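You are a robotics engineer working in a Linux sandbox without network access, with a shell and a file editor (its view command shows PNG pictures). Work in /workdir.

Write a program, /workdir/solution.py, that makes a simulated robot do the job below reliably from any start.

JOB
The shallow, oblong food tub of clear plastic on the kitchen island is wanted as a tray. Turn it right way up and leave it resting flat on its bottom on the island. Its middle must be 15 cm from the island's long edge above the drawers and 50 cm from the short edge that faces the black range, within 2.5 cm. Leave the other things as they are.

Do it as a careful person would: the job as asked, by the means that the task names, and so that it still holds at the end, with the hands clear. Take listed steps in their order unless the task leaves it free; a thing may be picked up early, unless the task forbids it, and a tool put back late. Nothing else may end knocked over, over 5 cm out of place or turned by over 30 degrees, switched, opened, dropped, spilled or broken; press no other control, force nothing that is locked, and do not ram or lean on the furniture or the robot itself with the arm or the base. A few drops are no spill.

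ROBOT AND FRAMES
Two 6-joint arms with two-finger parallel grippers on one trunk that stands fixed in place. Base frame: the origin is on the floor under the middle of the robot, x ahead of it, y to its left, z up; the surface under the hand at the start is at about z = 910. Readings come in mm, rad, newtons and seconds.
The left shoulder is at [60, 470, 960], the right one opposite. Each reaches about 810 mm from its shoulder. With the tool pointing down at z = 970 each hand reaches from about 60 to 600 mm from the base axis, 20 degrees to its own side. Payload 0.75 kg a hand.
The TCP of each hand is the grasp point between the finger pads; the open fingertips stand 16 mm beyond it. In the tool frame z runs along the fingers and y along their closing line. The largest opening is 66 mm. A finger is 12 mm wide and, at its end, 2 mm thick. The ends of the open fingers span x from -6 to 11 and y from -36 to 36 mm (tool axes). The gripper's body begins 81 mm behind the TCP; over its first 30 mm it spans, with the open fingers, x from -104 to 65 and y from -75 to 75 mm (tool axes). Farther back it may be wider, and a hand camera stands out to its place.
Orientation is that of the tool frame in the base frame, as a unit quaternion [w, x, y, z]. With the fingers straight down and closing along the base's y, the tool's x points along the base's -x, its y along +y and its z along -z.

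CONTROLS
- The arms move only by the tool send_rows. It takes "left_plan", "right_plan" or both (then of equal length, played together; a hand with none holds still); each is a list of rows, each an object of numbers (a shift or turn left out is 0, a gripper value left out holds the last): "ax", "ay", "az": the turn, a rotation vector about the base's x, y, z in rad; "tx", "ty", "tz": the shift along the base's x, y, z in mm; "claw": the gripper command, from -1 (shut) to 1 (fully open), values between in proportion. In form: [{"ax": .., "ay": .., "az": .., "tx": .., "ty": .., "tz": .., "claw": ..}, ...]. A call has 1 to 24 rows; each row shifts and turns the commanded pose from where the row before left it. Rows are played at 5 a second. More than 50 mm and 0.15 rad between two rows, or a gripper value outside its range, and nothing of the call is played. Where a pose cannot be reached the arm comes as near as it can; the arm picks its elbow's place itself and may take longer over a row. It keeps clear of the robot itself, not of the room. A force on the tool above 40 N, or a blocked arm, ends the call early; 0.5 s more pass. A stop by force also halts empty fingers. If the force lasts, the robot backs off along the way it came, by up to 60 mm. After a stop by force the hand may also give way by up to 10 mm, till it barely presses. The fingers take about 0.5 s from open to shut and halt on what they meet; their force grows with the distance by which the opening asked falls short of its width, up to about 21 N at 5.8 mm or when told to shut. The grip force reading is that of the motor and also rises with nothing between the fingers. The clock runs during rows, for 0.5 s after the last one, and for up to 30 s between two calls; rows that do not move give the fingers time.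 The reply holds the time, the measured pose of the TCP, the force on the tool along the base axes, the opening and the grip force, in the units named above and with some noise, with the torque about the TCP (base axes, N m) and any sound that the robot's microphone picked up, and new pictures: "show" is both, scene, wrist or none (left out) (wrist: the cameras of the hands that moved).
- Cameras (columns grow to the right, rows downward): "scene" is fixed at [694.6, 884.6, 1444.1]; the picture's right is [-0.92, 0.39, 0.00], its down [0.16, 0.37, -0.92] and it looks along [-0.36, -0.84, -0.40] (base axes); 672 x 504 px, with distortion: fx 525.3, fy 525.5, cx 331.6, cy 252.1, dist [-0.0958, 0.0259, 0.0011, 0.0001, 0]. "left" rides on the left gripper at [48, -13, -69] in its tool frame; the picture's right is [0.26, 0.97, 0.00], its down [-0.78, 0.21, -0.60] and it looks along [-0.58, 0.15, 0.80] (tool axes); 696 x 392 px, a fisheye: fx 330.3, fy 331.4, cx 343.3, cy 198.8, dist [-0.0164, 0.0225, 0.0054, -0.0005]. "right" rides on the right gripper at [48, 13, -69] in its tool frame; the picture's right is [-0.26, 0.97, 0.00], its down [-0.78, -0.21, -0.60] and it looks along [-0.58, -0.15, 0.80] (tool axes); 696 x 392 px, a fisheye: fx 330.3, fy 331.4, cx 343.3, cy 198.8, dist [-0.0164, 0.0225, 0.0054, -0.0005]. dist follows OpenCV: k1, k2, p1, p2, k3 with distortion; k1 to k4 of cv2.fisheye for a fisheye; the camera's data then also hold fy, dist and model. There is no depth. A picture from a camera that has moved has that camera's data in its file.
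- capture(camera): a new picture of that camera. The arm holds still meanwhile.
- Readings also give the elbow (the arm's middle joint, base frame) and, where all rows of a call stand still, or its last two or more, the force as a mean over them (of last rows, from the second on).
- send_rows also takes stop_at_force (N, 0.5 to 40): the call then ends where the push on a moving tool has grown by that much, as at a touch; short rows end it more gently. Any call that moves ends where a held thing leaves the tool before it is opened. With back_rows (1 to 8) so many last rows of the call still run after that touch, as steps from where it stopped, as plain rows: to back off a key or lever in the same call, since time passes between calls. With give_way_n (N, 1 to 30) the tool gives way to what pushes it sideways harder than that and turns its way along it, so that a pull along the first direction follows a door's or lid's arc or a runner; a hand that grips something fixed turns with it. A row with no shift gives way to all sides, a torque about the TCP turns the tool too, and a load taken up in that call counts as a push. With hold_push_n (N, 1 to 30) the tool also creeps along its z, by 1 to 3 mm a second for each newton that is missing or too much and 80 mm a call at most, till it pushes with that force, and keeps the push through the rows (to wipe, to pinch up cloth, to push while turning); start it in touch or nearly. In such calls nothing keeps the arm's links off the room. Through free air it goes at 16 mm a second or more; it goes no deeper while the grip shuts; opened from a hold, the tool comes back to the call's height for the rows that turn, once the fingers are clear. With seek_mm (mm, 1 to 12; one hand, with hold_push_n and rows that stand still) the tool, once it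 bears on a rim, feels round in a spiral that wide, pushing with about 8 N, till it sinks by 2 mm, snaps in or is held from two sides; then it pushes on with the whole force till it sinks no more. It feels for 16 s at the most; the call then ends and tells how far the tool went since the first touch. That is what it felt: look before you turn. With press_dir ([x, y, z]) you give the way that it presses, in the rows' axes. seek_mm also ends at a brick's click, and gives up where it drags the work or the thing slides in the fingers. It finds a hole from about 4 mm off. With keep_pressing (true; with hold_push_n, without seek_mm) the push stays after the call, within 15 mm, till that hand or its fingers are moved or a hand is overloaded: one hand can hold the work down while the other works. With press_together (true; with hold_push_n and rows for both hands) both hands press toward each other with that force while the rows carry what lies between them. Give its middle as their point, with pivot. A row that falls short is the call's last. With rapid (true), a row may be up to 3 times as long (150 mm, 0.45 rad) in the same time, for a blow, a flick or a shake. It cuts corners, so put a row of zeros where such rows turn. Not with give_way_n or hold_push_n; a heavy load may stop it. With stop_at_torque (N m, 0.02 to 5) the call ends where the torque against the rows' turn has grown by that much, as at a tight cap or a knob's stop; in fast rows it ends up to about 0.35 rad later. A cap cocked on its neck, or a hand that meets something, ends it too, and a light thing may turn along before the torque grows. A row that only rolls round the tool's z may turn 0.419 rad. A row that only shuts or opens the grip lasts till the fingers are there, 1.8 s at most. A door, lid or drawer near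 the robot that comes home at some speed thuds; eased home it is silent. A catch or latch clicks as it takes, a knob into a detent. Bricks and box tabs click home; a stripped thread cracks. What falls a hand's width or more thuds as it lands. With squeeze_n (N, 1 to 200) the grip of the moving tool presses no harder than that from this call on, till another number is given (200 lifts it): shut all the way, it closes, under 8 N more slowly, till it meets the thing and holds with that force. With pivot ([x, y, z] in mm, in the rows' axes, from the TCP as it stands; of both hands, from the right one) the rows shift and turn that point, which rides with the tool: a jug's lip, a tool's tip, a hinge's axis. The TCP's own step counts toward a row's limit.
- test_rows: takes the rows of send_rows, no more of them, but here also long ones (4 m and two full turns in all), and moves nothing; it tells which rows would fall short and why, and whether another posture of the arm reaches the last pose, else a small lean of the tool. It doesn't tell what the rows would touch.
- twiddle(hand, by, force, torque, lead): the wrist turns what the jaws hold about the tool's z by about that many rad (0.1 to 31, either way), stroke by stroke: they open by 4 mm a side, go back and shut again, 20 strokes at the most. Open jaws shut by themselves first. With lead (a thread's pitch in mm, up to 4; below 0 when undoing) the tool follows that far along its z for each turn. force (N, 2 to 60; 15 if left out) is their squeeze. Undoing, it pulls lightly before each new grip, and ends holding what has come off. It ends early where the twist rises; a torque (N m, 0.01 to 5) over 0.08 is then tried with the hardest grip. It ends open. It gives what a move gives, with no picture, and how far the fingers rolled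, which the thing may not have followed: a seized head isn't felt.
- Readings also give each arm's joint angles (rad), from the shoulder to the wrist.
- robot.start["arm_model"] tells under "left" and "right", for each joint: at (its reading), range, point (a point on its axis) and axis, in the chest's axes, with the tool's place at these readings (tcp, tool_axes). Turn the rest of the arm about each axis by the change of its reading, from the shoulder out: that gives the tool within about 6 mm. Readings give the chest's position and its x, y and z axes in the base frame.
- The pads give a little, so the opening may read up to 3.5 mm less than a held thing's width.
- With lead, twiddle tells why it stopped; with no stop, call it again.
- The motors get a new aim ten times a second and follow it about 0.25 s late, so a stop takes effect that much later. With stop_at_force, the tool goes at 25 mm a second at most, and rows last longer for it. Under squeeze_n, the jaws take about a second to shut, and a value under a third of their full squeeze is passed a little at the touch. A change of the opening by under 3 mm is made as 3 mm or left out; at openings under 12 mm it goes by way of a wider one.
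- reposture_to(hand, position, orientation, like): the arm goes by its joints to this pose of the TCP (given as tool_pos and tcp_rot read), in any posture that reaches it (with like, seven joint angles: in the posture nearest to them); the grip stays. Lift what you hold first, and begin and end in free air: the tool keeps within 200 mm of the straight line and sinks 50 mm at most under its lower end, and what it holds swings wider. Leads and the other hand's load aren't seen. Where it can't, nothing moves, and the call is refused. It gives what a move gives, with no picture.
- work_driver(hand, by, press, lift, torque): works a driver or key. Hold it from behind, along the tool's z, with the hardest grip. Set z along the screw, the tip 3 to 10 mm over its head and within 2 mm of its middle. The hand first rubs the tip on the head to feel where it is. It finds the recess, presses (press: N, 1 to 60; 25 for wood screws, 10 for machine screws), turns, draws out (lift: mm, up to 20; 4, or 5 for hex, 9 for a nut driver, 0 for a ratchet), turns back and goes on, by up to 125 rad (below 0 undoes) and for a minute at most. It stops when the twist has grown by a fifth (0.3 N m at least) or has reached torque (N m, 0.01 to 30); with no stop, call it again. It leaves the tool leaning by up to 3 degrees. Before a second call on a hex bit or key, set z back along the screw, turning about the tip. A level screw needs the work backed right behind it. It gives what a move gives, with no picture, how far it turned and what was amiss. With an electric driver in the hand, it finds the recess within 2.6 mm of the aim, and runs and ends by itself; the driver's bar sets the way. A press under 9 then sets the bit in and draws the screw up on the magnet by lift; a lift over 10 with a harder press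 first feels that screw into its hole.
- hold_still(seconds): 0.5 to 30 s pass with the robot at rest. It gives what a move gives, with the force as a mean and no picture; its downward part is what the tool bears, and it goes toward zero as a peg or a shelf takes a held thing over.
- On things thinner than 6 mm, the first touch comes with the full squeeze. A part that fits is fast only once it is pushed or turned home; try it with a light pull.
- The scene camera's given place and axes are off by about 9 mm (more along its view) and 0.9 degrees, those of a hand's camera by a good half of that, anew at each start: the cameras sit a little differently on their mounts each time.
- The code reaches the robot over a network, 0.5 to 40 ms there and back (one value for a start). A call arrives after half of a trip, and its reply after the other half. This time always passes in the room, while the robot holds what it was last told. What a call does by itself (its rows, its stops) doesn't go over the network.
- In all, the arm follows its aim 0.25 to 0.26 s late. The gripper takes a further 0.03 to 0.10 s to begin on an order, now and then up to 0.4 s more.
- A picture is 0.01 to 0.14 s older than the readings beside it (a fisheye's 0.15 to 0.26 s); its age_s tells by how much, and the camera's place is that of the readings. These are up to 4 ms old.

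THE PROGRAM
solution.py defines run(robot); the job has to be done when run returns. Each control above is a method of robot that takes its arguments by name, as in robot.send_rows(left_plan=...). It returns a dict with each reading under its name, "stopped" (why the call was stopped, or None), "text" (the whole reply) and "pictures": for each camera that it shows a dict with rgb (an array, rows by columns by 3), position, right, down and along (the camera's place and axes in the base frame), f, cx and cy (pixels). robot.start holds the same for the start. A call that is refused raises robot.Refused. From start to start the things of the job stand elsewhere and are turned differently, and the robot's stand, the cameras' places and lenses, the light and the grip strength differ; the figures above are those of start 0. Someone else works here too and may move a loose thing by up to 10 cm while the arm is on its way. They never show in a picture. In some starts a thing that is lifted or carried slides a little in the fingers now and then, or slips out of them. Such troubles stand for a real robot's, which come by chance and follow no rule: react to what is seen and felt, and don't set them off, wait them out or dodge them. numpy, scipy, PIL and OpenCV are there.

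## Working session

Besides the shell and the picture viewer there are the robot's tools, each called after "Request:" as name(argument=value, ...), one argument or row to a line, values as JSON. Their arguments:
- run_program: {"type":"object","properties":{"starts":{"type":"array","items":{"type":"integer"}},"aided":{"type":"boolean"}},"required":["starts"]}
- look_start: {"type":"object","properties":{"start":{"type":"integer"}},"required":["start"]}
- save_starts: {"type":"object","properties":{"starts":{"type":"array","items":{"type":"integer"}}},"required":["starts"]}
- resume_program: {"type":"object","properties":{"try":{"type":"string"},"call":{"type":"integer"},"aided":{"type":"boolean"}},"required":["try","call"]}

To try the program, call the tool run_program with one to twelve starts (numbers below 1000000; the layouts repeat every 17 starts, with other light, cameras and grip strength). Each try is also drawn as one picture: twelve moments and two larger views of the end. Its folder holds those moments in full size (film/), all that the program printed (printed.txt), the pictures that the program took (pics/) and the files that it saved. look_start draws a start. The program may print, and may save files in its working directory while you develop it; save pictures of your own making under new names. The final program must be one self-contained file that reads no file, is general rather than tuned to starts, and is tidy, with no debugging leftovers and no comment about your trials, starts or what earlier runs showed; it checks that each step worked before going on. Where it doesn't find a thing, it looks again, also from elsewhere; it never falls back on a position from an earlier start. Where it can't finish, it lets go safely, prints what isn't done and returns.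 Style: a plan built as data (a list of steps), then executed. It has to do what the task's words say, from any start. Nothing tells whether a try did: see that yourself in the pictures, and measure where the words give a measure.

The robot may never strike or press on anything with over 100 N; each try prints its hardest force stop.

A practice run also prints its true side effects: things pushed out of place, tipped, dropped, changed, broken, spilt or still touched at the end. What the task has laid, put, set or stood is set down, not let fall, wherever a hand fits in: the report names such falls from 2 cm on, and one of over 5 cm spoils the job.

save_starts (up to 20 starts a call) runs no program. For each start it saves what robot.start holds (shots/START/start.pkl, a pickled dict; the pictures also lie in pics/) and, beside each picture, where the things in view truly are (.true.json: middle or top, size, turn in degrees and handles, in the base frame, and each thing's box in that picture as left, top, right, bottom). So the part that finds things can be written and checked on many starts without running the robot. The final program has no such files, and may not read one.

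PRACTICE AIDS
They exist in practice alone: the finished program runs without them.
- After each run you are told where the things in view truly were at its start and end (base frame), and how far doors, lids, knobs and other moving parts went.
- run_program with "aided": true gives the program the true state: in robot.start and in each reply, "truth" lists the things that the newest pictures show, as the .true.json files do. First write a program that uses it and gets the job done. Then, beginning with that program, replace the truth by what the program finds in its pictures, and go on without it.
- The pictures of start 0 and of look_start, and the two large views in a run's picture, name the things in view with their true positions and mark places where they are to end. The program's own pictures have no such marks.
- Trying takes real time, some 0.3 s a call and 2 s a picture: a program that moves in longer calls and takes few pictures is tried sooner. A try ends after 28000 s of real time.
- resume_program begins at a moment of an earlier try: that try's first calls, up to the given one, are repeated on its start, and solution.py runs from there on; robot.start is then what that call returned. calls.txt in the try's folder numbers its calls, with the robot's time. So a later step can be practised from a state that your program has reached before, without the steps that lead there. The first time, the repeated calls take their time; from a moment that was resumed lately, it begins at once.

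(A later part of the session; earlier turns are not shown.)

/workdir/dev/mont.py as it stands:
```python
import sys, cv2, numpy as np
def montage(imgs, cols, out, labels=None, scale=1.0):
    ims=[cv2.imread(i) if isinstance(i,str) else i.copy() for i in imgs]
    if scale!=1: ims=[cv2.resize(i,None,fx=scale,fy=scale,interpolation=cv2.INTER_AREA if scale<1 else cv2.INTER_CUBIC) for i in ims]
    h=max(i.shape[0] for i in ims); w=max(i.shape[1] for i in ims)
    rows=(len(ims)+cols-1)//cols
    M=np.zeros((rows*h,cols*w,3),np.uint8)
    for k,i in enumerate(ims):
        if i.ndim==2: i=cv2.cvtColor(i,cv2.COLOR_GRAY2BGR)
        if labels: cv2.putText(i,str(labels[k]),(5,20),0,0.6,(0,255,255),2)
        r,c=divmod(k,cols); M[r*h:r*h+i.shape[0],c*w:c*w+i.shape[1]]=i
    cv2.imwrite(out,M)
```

View /workdir/dev/z.png

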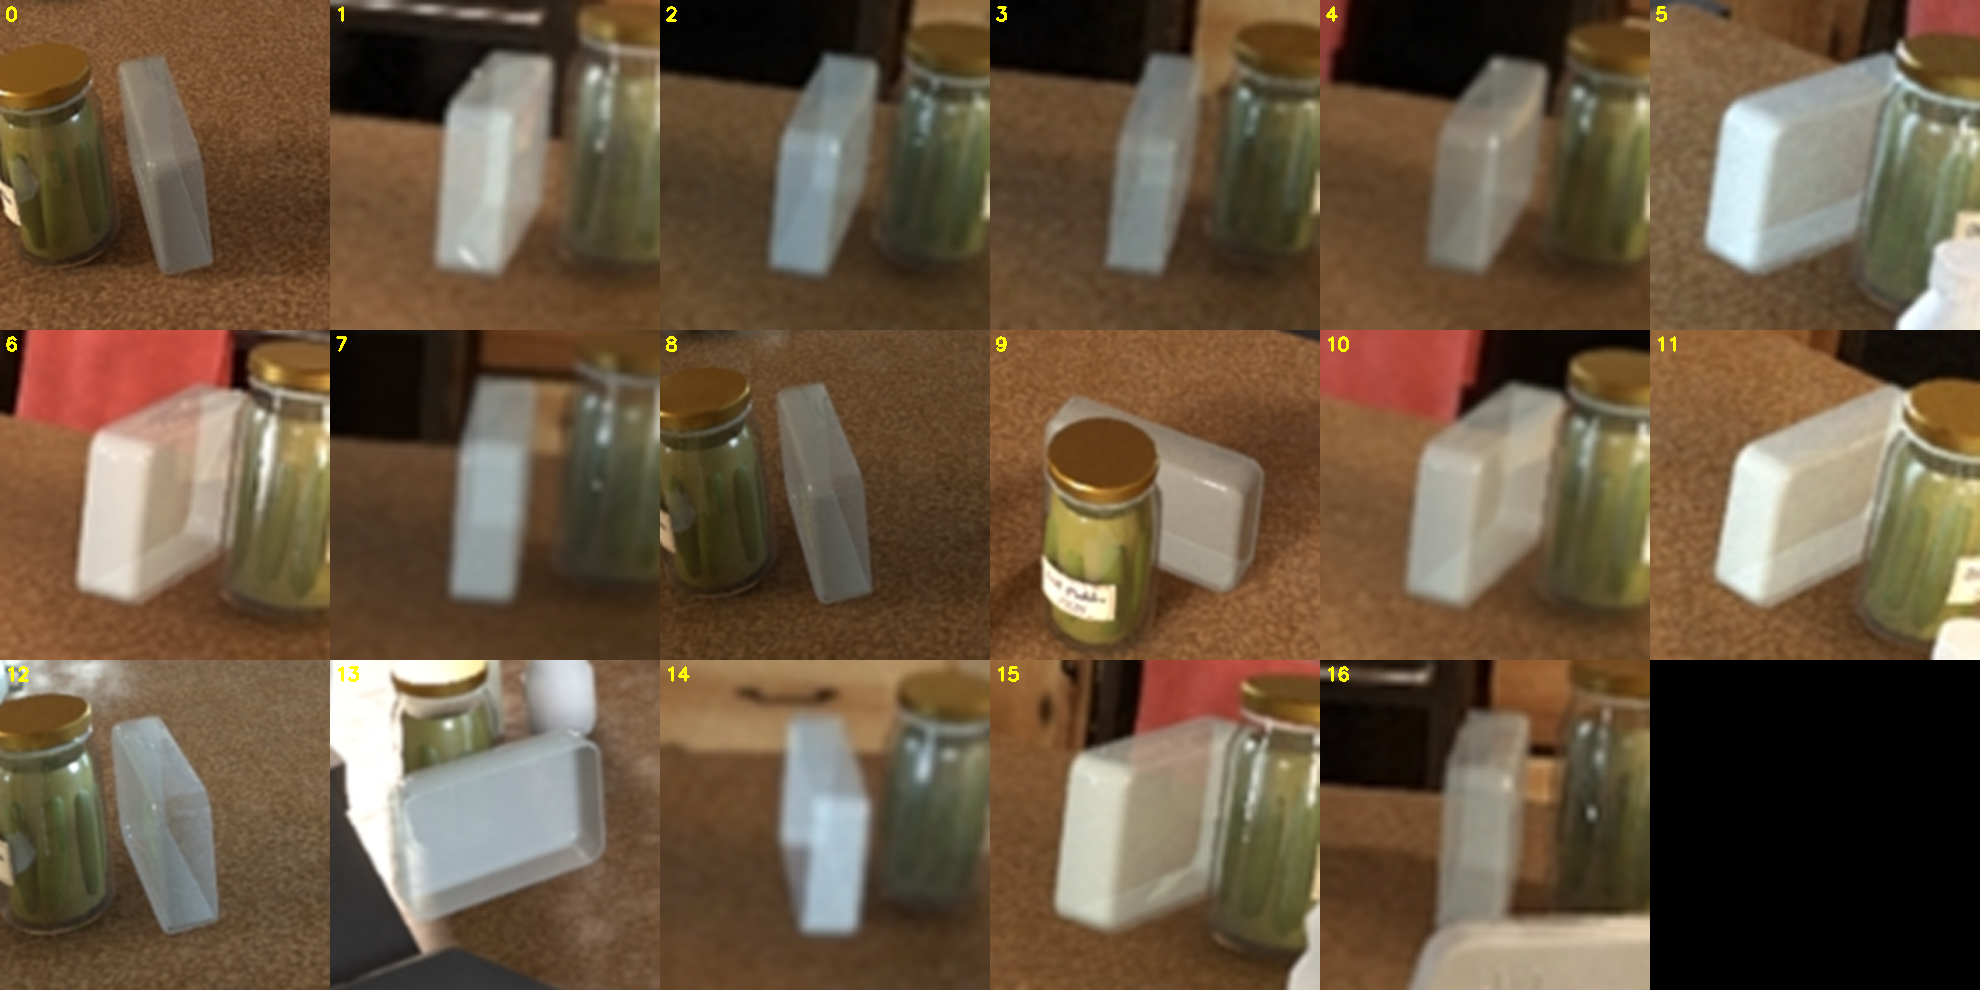

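Request:
look_start(
  start=13,
)

```text
t: 0.0
left_tool_pos: [300.5, 469.8, 1157.9]
left_tcp_rot: [-0.003, 0.0, 1.0, 0.0]
left_wrist_force: [-0.4, 0.7, 0.7]
left_torque: [-0.02, 0.06, -0.01]
left_finger_gap: 65.9
left_grip_force: 0.0
left_joint angles: [0.002, -0.337, 0.0, 1.587, 0.0, 1.899, 0.0]
left_elbow: [17.0, 470.1, 1263.0]
right_tool_pos: [300.5, -470.5, 1158.9]
right_tcp_rot: [-0.002, 0.002, 1.0, -0.001]
right_wrist_force: [0.0, -0.5, -0.1]
right_torque: [-0.02, 0.01, 0.01]
right_finger_gap: 65.9
right_grip_force: 0.1
right_joint angles: [0.0, -0.337, 0.0, 1.583, -0.002, 1.901, 0.002]
right_elbow: [17.0, -469.9, 1263.0]
chest position: [-0.1, -0.1, 960.0]
chest axes: [[1.0, 0.0, 0.0], [0.0, 1.0, 0.0], [0.0, 0.0, 1.0]]
pictures: runs/002_start13/pics/000_scene.png, runs/002_start13/pics/000_right.png, runs/002_start13/pics/000_left.png
```

View /workdir/runs/002_start13/pics/000_scene.png

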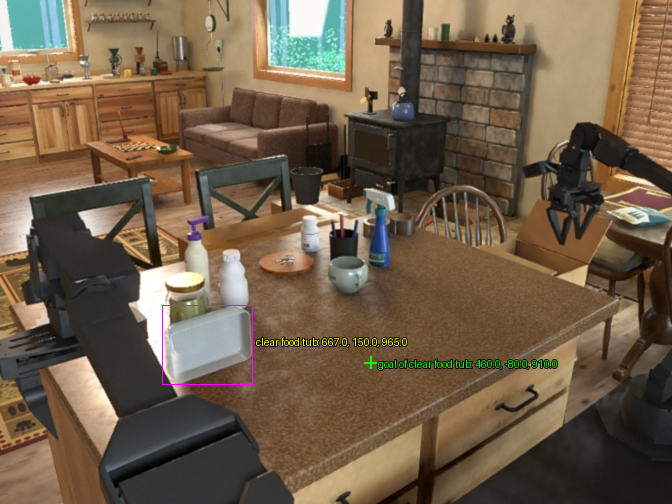

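```bash
cd /workdir/dev && cat > base.py <<'E'
import pickle
import numpy as np
import cv2
from scipy.spatial.transform import Rotation as Rot
from scipy.optimize import least_squares

def unit(v):
    v=np.asarray(v,float); return v/np.linalg.norm(v)
def rot(v): return Rot.from_rotvec(np.asarray(v,float)).as_matrix()
def rotvec(R): return Rot.from_matrix(R).as_rotvec()
def q2R(q): return Rot.from_quat([q[1],q[2],q[3],q[0]]).as_matrix()
def R2q(R):
    q=Rot.from_matrix(R).as_quat(); return [float(q[3]),float(q[0]),float(q[1]),float(q[2])]
def frame(z,y):
    z=unit(z); y=np.asarray(y,float); y=unit(y-z*(y@z)); return np.column_stack([np.cross(y,z),y,z])
J=[0,1,3,4,5,6]
class Kin:
    def __init__(s,start,hand):
        m=start['arm_model'][hand]
        c=np.array(start['chest position'])
        s.at=np.array(m['at'])[J]; s.rng=np.array(m['range'])[J]
        s.pt=np.array(m['point'])[J]+c; s.ax=np.array([unit(a) for a in np.array(m['axis'])[J]])
        s.p0=np.array(m['tcp'])+c; s.R0=Rot.from_matrix(np.array(m['tool_axes']).T).as_matrix()
    def fk(s,q,full=False):
        R=np.eye(3); t=np.zeros(3); pts=[]; axs=[]
        for k in range(6):
            pts.append(R@s.pt[k]+t); axs.append(R@s.ax[k])
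            Rk=cv2.Rodrigues(s.ax[k]*(q[k]-s.at[k]))[0]
            t=R@(s.pt[k]-Rk@s.pt[k])+t; R=R@Rk
        if full: return R@s.p0+t,R@s.R0,np.array(pts),np.array(axs)
        return R@s.p0+t,R@s.R0
    def ik(s,p,R,q0,n=60):
        q=np.array(q0,float)
        for _ in range(n):
            pp,RR,pts,axs=s.fk(q,True)
            e=np.r_[p-pp,200*cv2.Rodrigues(R@RR.T)[0].ravel()]
            if np.abs(e).max()<0.05: break
            Jm=np.vstack([np.cross(axs,pp-pts).T,200*axs.T])
            dq=np.linalg.solve(Jm.T@Jm+25*np.eye(6),Jm.T@e)
            q=np.clip(q+dq*min(1,0.4/np.abs(dq).max()),s.rng[:,0],s.rng[:,1])
        return q,np.linalg.norm(e)
CAM={'left':(np.array([48,-13,-69.]),np.array([[0.26,0.97,0],[-0.78,0.21,-0.6],[-0.58,0.15,0.8]])),
     'right':(np.array([48,13,-69.]),np.array([[-0.26,0.97,0],[-0.78,-0.21,-0.6],[-0.58,-0.15,0.8]]))}
E
cat > arm0.py <<'E'
class Arm:
    def __init__(s,robot,hand,log):
        s.r=robot; s.h=hand; s.kin=Kin(robot.start,hand); s.log=log
        s.take(robot.start); s.cp,s.cR=s.p.copy(),s.R.copy()
    def take(s,r):
        s.last=r
        s.p=np.array(r[s.h+'_tool_pos']); s.R=q2R(r[s.h+'_tcp_rot']); s.q=np.array(r[s.h+'_joint angles'])[J]
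    def play(s,poses,claw=None,tag='',**kw):
        rows=[]; p,R=s.cp,s.cR
        for pp,RR in poses:
            d=pp-p; a=rotvec(RR@R.T)
            row=dict(tx=d[0],ty=d[1],tz=d[2],ax=a[0],ay=a[1],az=a[2])
            if claw is not None: row['claw']=claw
            rows.append({k:float(v) for k,v in row.items()}); p,R=pp,RR
        show=kw.pop('show','none')
        for i in range(0,len(rows),24):
            r=s.r.send_rows(**{s.h+'_plan':rows[i:i+24]},show=show if i+24>=len(rows) else 'none',**kw)
            s.take(r)
            if r['stopped']: print('STOP',r['text']); break
        s.cp,s.cR=p,R
        print(tag,'t',r['t'],'cmd',p.round(1),'err',(s.p-p).round(1),np.degrees(rotvec(s.R@R.T)).round(1),'F',r[s.h+'_wrist_force'],'gap',r[s.h+'_finger_gap'],r[s.h+'_grip_force'],'q',s.q.round(2))
        s.log.append((tag,r))
        return r
    def line(s,p,R=None,step=35,ang=0.12,hold=1,**kw):
        p=np.array(p,float); R=s.cR if R is None else R
        a=rotvec(R@s.cR.T); n=int(max(1,np.ceil(np.linalg.norm(p-s.cp)/step),np.ceil(np.linalg.norm(a)/ang)))
        return s.play([(s.cp+(p-s.cp)*k/n,rot(a*k/n)@s.cR) for k in range(1,n+1)]+[(p,R)]*hold,**kw)
    def joint(s,p,R,seed=None,step=35,ang=0.12,hold=1,**kw):
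        q0,_=s.kin.ik(s.cp,s.cR,s.q); q1,e=s.kin.ik(np.array(p,float),R,q0 if seed is None else seed)
        print('  ik',q1.round(2),round(e,1))
        for n in range(1,200):
            ps=[s.kin.fk(q0+(q1-q0)*k/n) for k in range(n+1)]
            if all(np.linalg.norm(a[0]-b[0])<step and np.linalg.norm(rotvec(a[1]@b[1].T))<ang for a,b in zip(ps,ps[1:])): break
        return s.play(ps[1:]+[ps[-1]]*hold,**kw)
def look_pose(hand,eye,target,down):
    al=unit(np.array(target,float)-eye); d=np.array(down,float); d=unit(d-al*(d@al)); r=np.cross(d,al)
    C=Rot.from_matrix(CAM[hand][1].T).as_matrix()
    R=np.column_stack([r,d,al])@C.T
    return np.array(eye,float)-R@CAM[hand][0],R
def save(log,name='log.pkl'):
    pickle.dump([(t,dict(r)) for t,r in log],open(name,'wb'))
E
cat > t1.py <<'E'
exec(open('base.py').read()); exec(open('arm0.py').read())
st=pickle.load(open('../shots/0/start.pkl','rb'))
k=Kin(st,'left')
q0=k.at
for name,(p,R) in dict(
  v1=look_pose('left',np.array([400,250,1400.]),[520,200,910],[1,0,0]),
  v2=look_pose('left',np.array([380,250,1250.]),[680,200,910],[1,0,0]),
  v3=look_pose('left',np.array([350,150,1350.]),[420,100,910],[1,0,0]),
  v4=look_pose('left',np.array([400,250,1400.]),[420,200,910],[-1,0,0]),
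  ).items():
    q,e=k.ik(p,R,q0); print(name,p.round(),R[:,2].round(2),q.round(2),e)
for s in (1,-1):
    R=frame([np.cos(.52),-np.sin(.52),0],[0,0,s]); p=np.array([607,200,1019.])
    q,e=k.ik(p,R,[0.4,0.3,1.5,0,-0.6,1.57*s]); print(s,q.round(2),e,R[:,0].round(2))
E
python3 t1.py
```

```text
v1 [ 419.  242. 1317.] [-0.39 -0.09 -0.92] [0.43 0.58 0.03 0.38 2.2  0.47] 139.17715270561047
v2 [ 435.  241. 1186.] [ 0.08 -0.14 -0.99] [0.51 0.35 0.65 0.1  2.   0.3 ] 0.005317346543229964
v3 [ 362.  141. 1266.] [-0.47 -0.1  -0.88] [0.65 0.64 0.09 0.53 2.2  0.78] 105.1562793425952
v4 [ 405.  241. 1316.] [ 0.63 -0.08 -0.77] [ 0.77  0.15  0.59 -0.4   1.8   3.05] 83.08559577793318
1 [ 0.43  0.43  1.83 -0.14 -0.69 -1.46] 0.015510242215401137 [ 0.5   0.87 -0.  ]
-1 [ 0.43  0.43  1.83 -0.15 -0.69 -3.05] 308.79081688781974 [-0.5  -0.87 -0.  ]
```

```bash
cd /workdir/dev && cat > e1.py <<'E'
def tubtruth(r):
    for t in r.get('truth',[]):
        if 'tub' in t['name']: return t
def run(robot):
    log=[]; a=Arm(robot,'left',log)
    print(robot.start.keys()); print(robot.start['truth'])
    T=tubtruth(robot.start); c=np.array(T['centre'])
    try:
        a.joint(*look_pose('left',np.array([300,300,1300.]),[480,200,910],[1,0,0]),tag='v1',show='wrist',hold=2)
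        a.joint(*look_pose('left',np.array([330,250,1230.]),c-[60,0,50],[1,0,0]),tag='v2',show='wrist',hold=2)
        z=unit([np.cos(.52),-np.sin(.52),0])
        R=frame(z,[0,0,1]); g=c+[-8,0,54]
        a.joint(g-z*170+[0,0,100],frame(z+[0,0,-.5],[0,0,1]),seed=[0.4,0.3,1.5,0,-0.6,-1.5],tag='v3',show='wrist',hold=2)
        a.joint(g-z*120,R,tag='v4',show='both',hold=2)
        a.line(g-z*70,R,tag='v5',show='both',hold=2)
        a.line(g,R,step=12,tag='v6',show='both',hold=2)
        r=a.line(g,R,claw=-1,tag='shut',show='both',hold=4)
        print(r['text'])
        a.line(g+[-40,0,40],R,step=15,tag='lift',show='both',hold=2)
        goal=np.array([c[0]-207,c[1]-230,910])
        Rt=rot([0,0,np.radians(66)])@rot([0,np.pi/2,0])
        tp=goal+[0,0,20]+Rt@(g-c)
        a.joint(tp+[0,0,60],Rt@R,tag='turn',show='both',hold=2)
        r=a.line(tp+[0,0,15],step=8,tag='down',show='both',hold=2)
        print(r['truth'])
        r=a.line(tp+[0,0,0],step=4,tag='down',show='both',hold=3)
        print(r['truth'])
        r=a.line(tp,claw=0,tag='open',show='both',hold=3)
        r=a.line(tp-a.cR[:,2]*100,tag='up',show='both',hold=2)
        r=a.line(tp-a.cR[:,2]*150+[0,0,100],claw=1,tag='up',show='both',hold=2)
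    finally:
        save(log)
E
cat base.py arm0.py e1.py > ../solution.py
```

```text
(no output)
```

Request:
run_program(
  starts=[0],
  aided=true,
)

```text
start 0: the program ran to its end; ended at 33 s after 15 calls; force stops 0; side effects: none; picture: runs/003_start0/film.png
truly, at the start (base frame, mm): clear food tub middle [617.0, 200.0, 965.0], turned 89.0 degrees; island far edge top [395.0, -140.0, 910.0], turned 90.0 degrees; sugar bowl middle [656.0, -300.0, 944.0], turned 165.0 degrees
truly, at the end (base frame, mm): clear food tub middle [617.0, 200.0, 965.0], turned 89.0 degrees; island far edge top [395.0, -140.0, 910.0], turned 90.0 degrees; canning jar middle [700.0, 200.0, 990.0], turned 90.0 degrees; sugar bowl middle [656.0, -300.0, 944.0], turned 165.0 degrees
truly, parts that move: island right cabinet drawer slides from 0 (shut) to 490 (open) mm: 0 at the start, 0 to 0 on the way, 0 at the end; shampoo pump bottle pump slides from 0 (shut) to 13 (open) mm: -0 at the start, -0 to -0 on the way, -0 at the end
binet drawer', 'centre': [562.0, 175.0, 749.0], 'handles': [[267.0, 175.0, 772.0]], 'moves': 'slides', 'axis': [-1.0, 0.0, 0.0], 'now': 0.0, 'shut_open': [0.0, 490.0]}, {'name': 'vitamin bottle cap', 'centre': [830.0, 25.0, 1037.0], 'size': [39.0, 39.0, 18.0], 'yaw': 90.0, 'tilt': 0, 'foot_top_z': [1028.0, 1046.0]}, {'name': 'vitamin bottle', 'centre': [830.0, 25.0, 976.0], 'size': [68.0, 65.0, 133.0], 'yaw': 90.0, 'tilt': 0, 'foot_top_z': [910.0, 1043.0]}, {'name': 'sugar bowl', 'centre': [656.0, -300.0, 944.0], 'size': [145.0, 95.0, 68.0], 'yaw': 165.0, 'tilt': 0, 'foot_top_z': [910.0, 978.0]}, {'name': 'shampoo pump bottle', 'centre': [870.0, 95.0, 1006.0], 'size': [52.0, 52.0, 192.0], 'yaw': 90.0, 'tilt':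 0, 'foot_top_z': [910.0, 1102.0]}]
down t 27.4 cmd [432.   19.3 938. ] err [-6.2 38.  66.8] [-12.5  14.  -11.2] F [2.0, -1.4, 6.4] gap 0.0 17.2 q [0.77 0.37 1.33 0.25 0.98 0.14]
[{'name': 'clear food tub', 'centre': [617.0, 200.0, 965.0], 'size': [170.0, 110.0, 40.0], 'yaw': 89.0, 'tilt': 90, 'foot_top_z': [910.0, 1020.0]}, {'name': 'island far edge', 'top': [395.0, -140.0, 910.0], 'size': [1160.0, 240.0], 'yaw': 90.0}, {'name': 'canning jar', 'centre': [700.0, 200.0, 990.0], 'size': [86.0, 86.0, 160.0], 'yaw': 90.0, 'tilt': 0, 'foot_top_z': [910.0, 1070.0]}, {'name': 'island right cabinet drawer', 'centre': [562.0, 175.0, 749.0], 'handles': [[267.0, 175.0, 772.0]], 'moves': 'slides', 'axis': [-1.0, 0.0, 0.0], 'now': 0.0, 'shut_open': [0.0, 490.0]}, {'name': 'vitamin bottle cap', 'centre': [830.0, 25.0, 1037.0], 'size': [39.0, 39.0, 18.0], 'yaw': 90.0, 'tilt': 0, 'foot_top_z': [1028.0, 1046.0]}, {'name': 'vitamin bottle', 'centre': [830.0, 25.0, 976.0], 'size': [68.0, 65.0, 133.0], 'yaw': 90.0, 'tilt': 0, 'foot_top_z': [910.0, 1043.0]}, {'name': 'sugar bowl', 'centre': [656.0, -300.0, 944.0], 'size': [145.0, 95.0, 68.0], 'yaw': 165.0, 'tilt': 0, 'foot_top_z': [910.0, 978.0]}, {'name': 'shampoo pump bottle', 'centre': [870.0, 95.0, 1006.0], 'size': [52.0, 52.0, 192.0], 'yaw': 90.0, 'tilt': 0, 'foot_top_z': [910.0, 1102.0]}]
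open t 29.4 cmd [432.   19.3 938. ] err [-6.1 38.1 66.7] [-12.4  13.8 -11.2] F [-0.7, 0.0, -0.2] gap 32.8 0.1 q [0.77 0.37 1.33 0.25 0.98 0.14]
up t 30.9 cmd [ 386.6   39.5 1024.8] err [-3.6 36.8 45.1] [-11.3  15.9 -11.1] F [1.2, 0.2, -7.4] gap 32.8 0.1 q [0.81 0.22 1.32 0.22 1.17 0.23]
up t 32.8 cmd [ 363.9   49.6 1168.2] err [-2.9 36.2 65.9] [-12.6  14.2 -11.3] F [-14.2, 15.2, -19.2] gap 66.0 0.1 q [0.83 0.37 0.51 0.19 1.78 0.38]
```

```bash
cd /workdir/runs/003_start0 && ls . pics | head -70 | tr '\n' ' '; echo; grep -v "^\[{" printed.txt | cut -c1-220; cat calls.txt | cut -c1-150
```

```text
.: calls.txt film film.png log.pkl pics printed.txt solution.py  pics: 000_left.json 000_left.png 000_right.json 000_right.png 000_scene.json 000_scene.png 001_left.json 001_left.png 002_left.json 002_left.png 003_left.json 003_left.png 005_left.json 005_left.png 005_scene.json 005_scene.png 006_left.json 006_left.png 006_scene.json 006_scene.png 007_left.json 007_left.png 007_scene.json 007_scene.png 008_left.json 008_left.png 008_scene.json 008_scene.png 009_left.json 009_left.png 009_scene.json 009_scene.png 012_left.json 012_left.png 012_scene.json 012_scene.png 013_left.json 013_left.png 013_scene.json 013_scene.png 014_left.json 014_left.png 014_scene.json 014_scene.png 015_left.json 015_left.png 015_scene.json 015_scene.png 016_left.json 016_left.png 016_scene.json 016_scene.png 017_left.json 017_left.png 017_scene.json 017_scene.png 
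dict_keys(['stopped', 'text', 't', 'left_tool_pos', 'left_tcp_rot', 'left_wrist_force', 'left_torque', 'left_finger_gap', 'left_grip_force', 'left_joint angles', 'left_elbow', 'right_tool_pos', 'right_tcp_rot', 'right_wr
  ik [0.42 0.12 0.88 0.4  2.2  0.36] 3.9
v1 t 2.4 cmd [ 335.6  279.3 1224.1] err [-0.   0.8 -1.1] [ 0.3 -0.1  0.3] F [-14.5, 6.7, -16.2] gap 66.0 0.1 q [0.42 0.11 0.89 0.39 2.19 0.36]
  ik [0.55 0.14 1.06 0.15 1.88 0.34] 0.0
v2 t 4.0 cmd [ 378.2  239.4 1160.7] err [-2.4  1.5  2.2] [ 0.1 -0.1  0.2] F [-0.1, 1.7, 6.0] gap 66.0 0.1 q [0.56 0.13 1.07 0.15 1.88 0.34]
  ik [ 0.37 -0.29  2.05  0.44  0.31 -2.06] 0.0
v3 t 9.1 cmd [ 461.5  284.5 1119. ] err [  2.2  -2.2 -10.3] [ 0.7  2.  -0.9] F [12.2, -6.2, 3.6] gap 66.0 0.1 q [ 0.37 -0.27  2.04  0.46  0.33 -2.09]
  ik [ 0.39  0.14  2.3  -0.17 -0.88 -1.46] 0.0
v4 t 10.1 cmd [ 504.9  259.6 1019. ] err [-9.  36.9 71.4] [11.9 17.8  7. ] F [1.6, 2.5, 4.5] gap 66.0 0.0 q [ 0.37 -0.19  2.11  0.52  0.02 -2.14]
v5 t 11.4 cmd [ 548.3  234.8 1019. ] err [-8.8 40.5 62.6] [12.  18.3  6.7] F [-12.3, 2.6, -2.2] gap 66.0 0.1 q [ 0.38 -0.03  1.96  0.42  0.02 -2.04]
v6 t 13.6 cmd [ 609.  200. 1019.] err [-8.9 39.  62.9] [12.1 18.4  7. ] F [-12.2, 9.1, -1.5] gap 66.0 0.0 q [ 0.41  0.19  1.68 -0.29  0.09 -1.32]
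shut t 15.5 cmd [ 609.  200. 1019.] err [-8.7 38.6 63.1] [12.3 18.6  7.2] F [-7.2, 7.2, -1.5] gap 0.0 16.3 q [ 0.42  0.19  1.67 -0.34  0.1  -1.28]
t: 15.5
left_tool_pos: [600.3, 238.6, 1082.1]
left_tcp_rot: [0.454, 0.699, 0.446, 0.325]
left_wrist_force: [-7.2, 7.2, -1.5]
left_mean force: [-9.39, 7.32, -2.13]
left_torque: [-0.21, -0.23, -0.1]
left_finger_gap: 0.0
left_grip_force: 16.3
left_joint angles: [0.415, 0.19, 0.0, 1.67, -0.337, 0.099, -1.276]
left_elbow: [166.2, 423.1, 1243.0]
right_tool_pos: [300.2, -469.9, 1157.9]
right_tcp_rot: [-0.004, -0.001, 1.0, 0.002]
right_wrist_force: [-0.2, 0.5, 1.3]
right_mean force: [0.03, 0.29, 0.23]
right_torque: [-0.05, -0.02, 0.0]
right_finger_gap: 66.0
right_grip_force: 0.0
right_joint angles: [-0.002, -0.337, 0.0, 1.585, 0.003, 1.901, -0.003]
right_elbow: [16.9, -469.8, 1263.0]
left joints allow a turn about the tool's z of: [1.92, -4.538]
chest position: [-0.1, 0.0, 959.9]
chest axes: [[1.0, 0.0, 0.0], [0.0, 1.0, 0.0], [0.0, 0.0, 1.0]]
lift t 17.3 cmd [ 569.  200. 1059.] err [-2.8 35.  49.2] [12.9 19.6  7.3] F [14.5, -7.4, -0.3] gap 0.0 16.9 q [ 0.46  0.08  1.72 -0.4   0.19 -1.2 ]
  ik [ 0.97  0.51  1.13  2.84 -1.07 -2.5 ] 0.0
turn t 23.3 cmd [432.   19.4 998. ] err [-6.7 40.4 63.2] [-12.3  14.2 -11.1] F [-12.8, 13.2, -8.1] gap 0.0 16.3 q [0.77 0.36 1.16 0.22 1.17 0.19]
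down t 25.5 cmd [432.   19.3 953. ] err [-6.5 38.3 66.6] [-12.5  14.  -11.3] F [2.3, -1.5, 5.6] gap 0.0 16.3 q [0.77 0.36 1.29 0.24 1.03 0.16]
down t 27.4 cmd [432.   19.3 938. ] err [-6.2 38.  66.8] [-12.5  14.  -11.2] F [2.0, -1.4, 6.4] gap 0.0 17.2 q [0.77 0.37 1.33 0.25 0.98 0.14]
open t 29.4 cmd [432.   19.3 938. ] err [-6.1 38.1 66.7] [-12.4  13.8 -11.2] F [-0.7, 0.0, -0.2] gap 32.8 0.1 q [0.77 0.37 1.33 0.25 0.98 0.14]
up t 30.9 cmd [ 386.6   39.5 1024.8] err [-3.6 36.8 45.1] [-11.3  15.9 -11.1] F [1.2, 0.2, -7.4] gap 32.8 0.1 q [0.81 0.22 1.32 0.22 1.17 0.23]
up t 32.8 cmd [ 363.9   49.6 1168.2] err [-2.9 36.2 65.9] [-12.6  14.2 -11.3] F [-14.2, 15.2, -19.2] gap 66.0 0.1 q [0.83 0.37 0.51 0.19 1.78 0.38]
1 2.4 s send_rows
2 4.0 s send_rows
3 9.1 s send_rows
4 10.1 s send_rows
5 11.4 s send_rows
6 13.6 s send_rows
7 15.5 s send_rows
8 17.3 s send_rows
9 22.6 s send_rows
10 23.3 s send_rows
11 25.5 s send_rows
12 27.4 s send_rows
13 29.4 s send_rows
14 30.9 s send_rows
15 32.8 s send_rows
```

View /workdir/runs/003_start0/film.png

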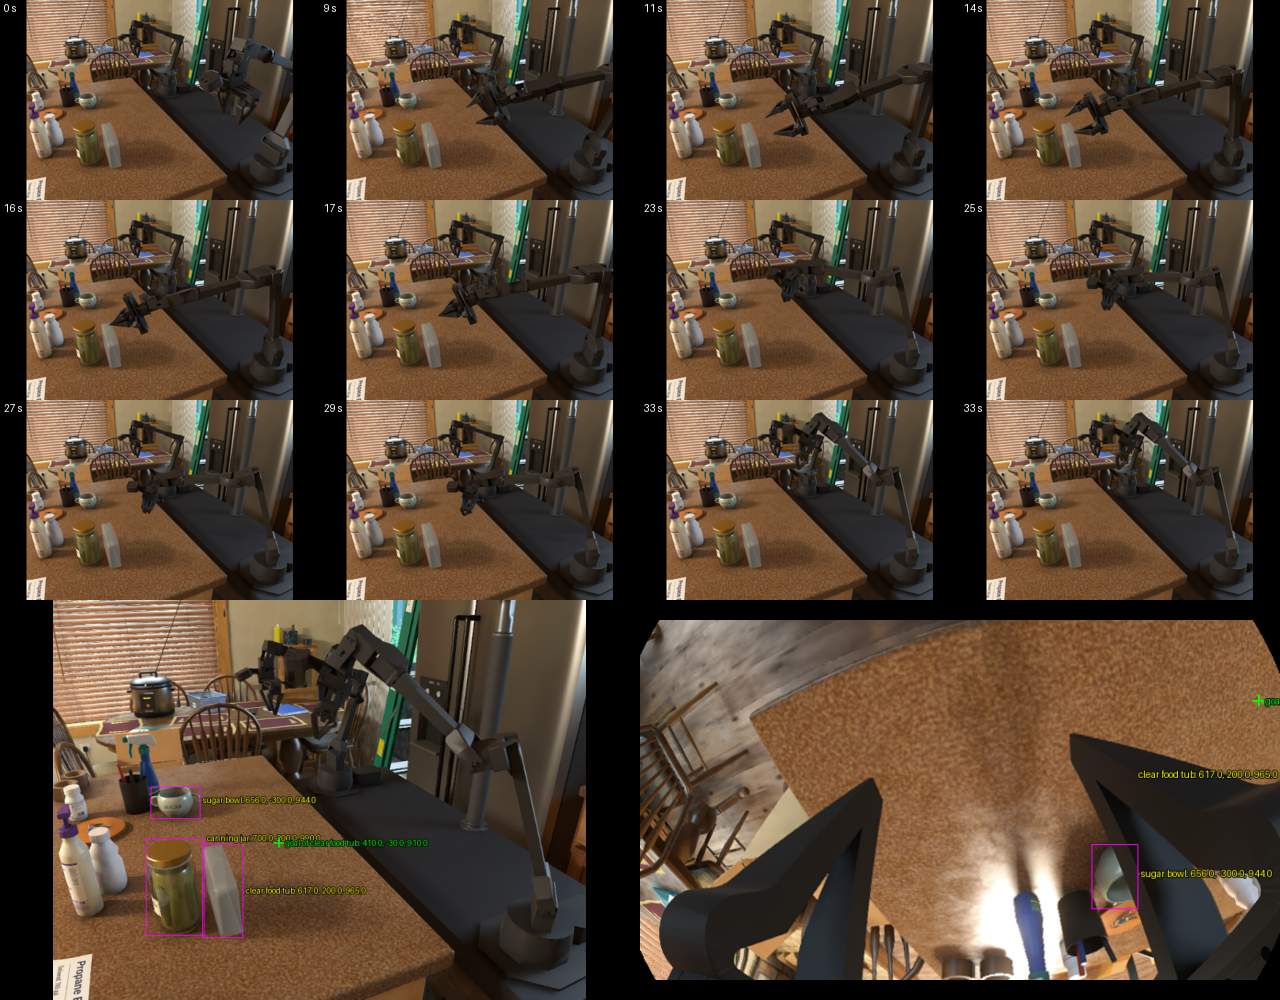

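```bash
cd /workdir/dev && python3 -c "
import pickle
log=pickle.load(open('../runs/003_start0/log.pkl','rb'))
for t,r in log:
    print('--',t,r['stopped'],[l for l in r['text'].split('\n') if not l.startswith(('left_','right_','chest','t:'))])
from mont import *
montage([f'../runs/003_start0/pics/{i:03d}_left.png' for i in (1,2,3,6,8,17)],3,'m.png',[1,2,3,6,8,17])
"
```

```text
-- v1 None ["left joints allow a turn about the tool's z of: [3.316, -2.618]"]
-- v2 None ["left joints allow a turn about the tool's z of: [3.316, -2.618]"]
-- v3 None ["left joints allow a turn about the tool's z of: [0.873, -5.061]"]
-- v4 None ["left hand out of reach, approached as far as the arm can: row 2 (row 2: the arm can't take that pose from this posture; short by 3.0 mm and 0.017 rad)", "left joints allow a turn about the tool's z of: [2.094, -6.283]"]
-- v5 None ["left joints allow a turn about the tool's z of: [2.618, -5.411]"]
-- v6 None ["left joints allow a turn about the tool's z of: [1.92, -4.538]"]
-- shut None ["left joints allow a turn about the tool's z of: [1.92, -4.538]"]
-- lift None ["left joints allow a turn about the tool's z of: [1.92, -4.363]"]
-- turn None ["left joints allow a turn about the tool's z of: [3.142, -2.793]"]
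-- down None ["left joints allow a turn about the tool's z of: [3.142, -2.793]"]
-- down None ["left joints allow a turn about the tool's z of: [3.142, -2.793]"]
-- open None ["left joints allow a turn about the tool's z of: [3.142, -2.793]"]
-- up None ["left joints allow a turn about the tool's z of: [3.142, -2.793]"]
-- up None ["left joints allow a turn about the tool's z of: [3.316, -2.618]"]
```

View /workdir/dev/m.png

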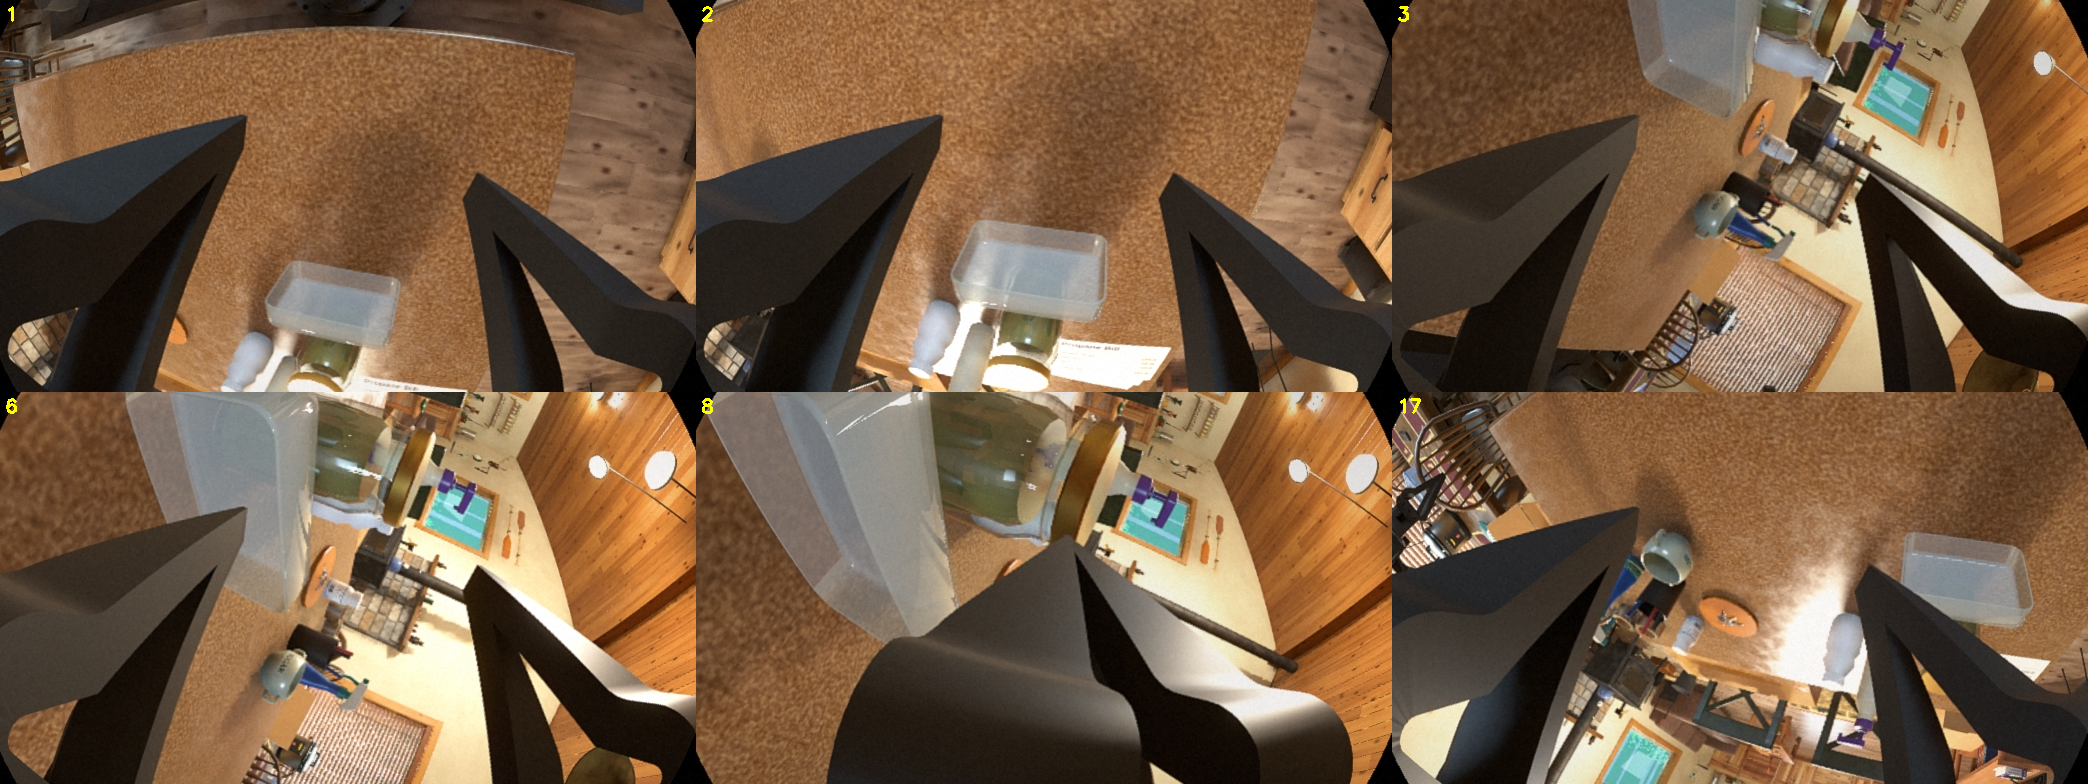

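```bash
cd /workdir/dev && cat > vis.py <<'E'
import json, numpy as np, cv2, pickle
from scipy.spatial.transform import Rotation as Rot
def load(png):
    j=json.load(open(png[:-4]+'.json')); p={k:(np.array(v) if isinstance(v,list) else v) for k,v in j.items()}
    p['rgb']=cv2.imread(png)[:,:,::-1].copy(); return p
def proj(p,P):
    C=np.array([p['right'],p['down'],p['along']]); X=(np.atleast_2d(P)-p['position'])@C.T; d=p['dist']
    if p['model']=='fisheye':
        r=np.hypot(X[:,0],X[:,1]); th=np.arctan2(r,X[:,2]); t2=th*th
        s=th*(1+t2*(d[0]+t2*(d[1]+t2*(d[2]+t2*d[3]))))/np.maximum(r,1e-9); x,y=X[:,0]*s,X[:,1]*s; ok=th<1.3
    else:
        x,y=X[:,0]/X[:,2],X[:,1]/X[:,2]; r2=x*x+y*y; k=1+r2*(d[0]+r2*(d[1]+r2*d[4])); ok=(X[:,2]>0)&(r2<1.2)
        x,y=x*k+2*d[2]*x*y+d[3]*(r2+2*x*x),y*k+d[2]*(r2+2*y*y)+2*d[3]*x*y
    return np.c_[p['f']*x+p['cx'],p['fy']*y+p['cy']],ok
def line(im,p,a,b,col=(0,255,0),n=60):
    uv,ok=proj(p,np.linspace(a,b,n))
    for u in uv[ok]: cv2.circle(im,(int(round(u[0]*8)),int(round(u[1]*8))),4,col,-1,cv2.LINE_AA,3)
def box(im,p,c,R,size=(170,110,40),col=(0,255,0),n=15):
    h=np.array(size)/2
    for k in range(3):
        for s in (-1,1):
            for t in (-1,1):
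                a=np.roll([-1,s,t],k)*h; b=np.roll([1,s,t],k)*h
                line(im,p,c+R@a,c+R@b,col,n)
E
python3 -c "
from vis import *; from mont import *
ims=[]
for i in ('000_left','001_left','002_left','006_left','017_left','000_right'):
    p=load(f'../runs/003_start0/pics/{i}.png'); im=p['rgb'][:,:,::-1].copy()
    line(im,p,[260,470,910],[260,-750,910],n=150); line(im,p,[260,470,910],[1100,470,910],n=100); line(im,p,[260,-750,910],[1100,-750,910],n=100)
    box(im,p,np.array([617,200,965]),np.array([[0,1,0],[0,0,-1],[-1,0,0]]).T)
    ims.append(im)
montage(ims,3,'m.png')
"
```

```text
(no output)
```

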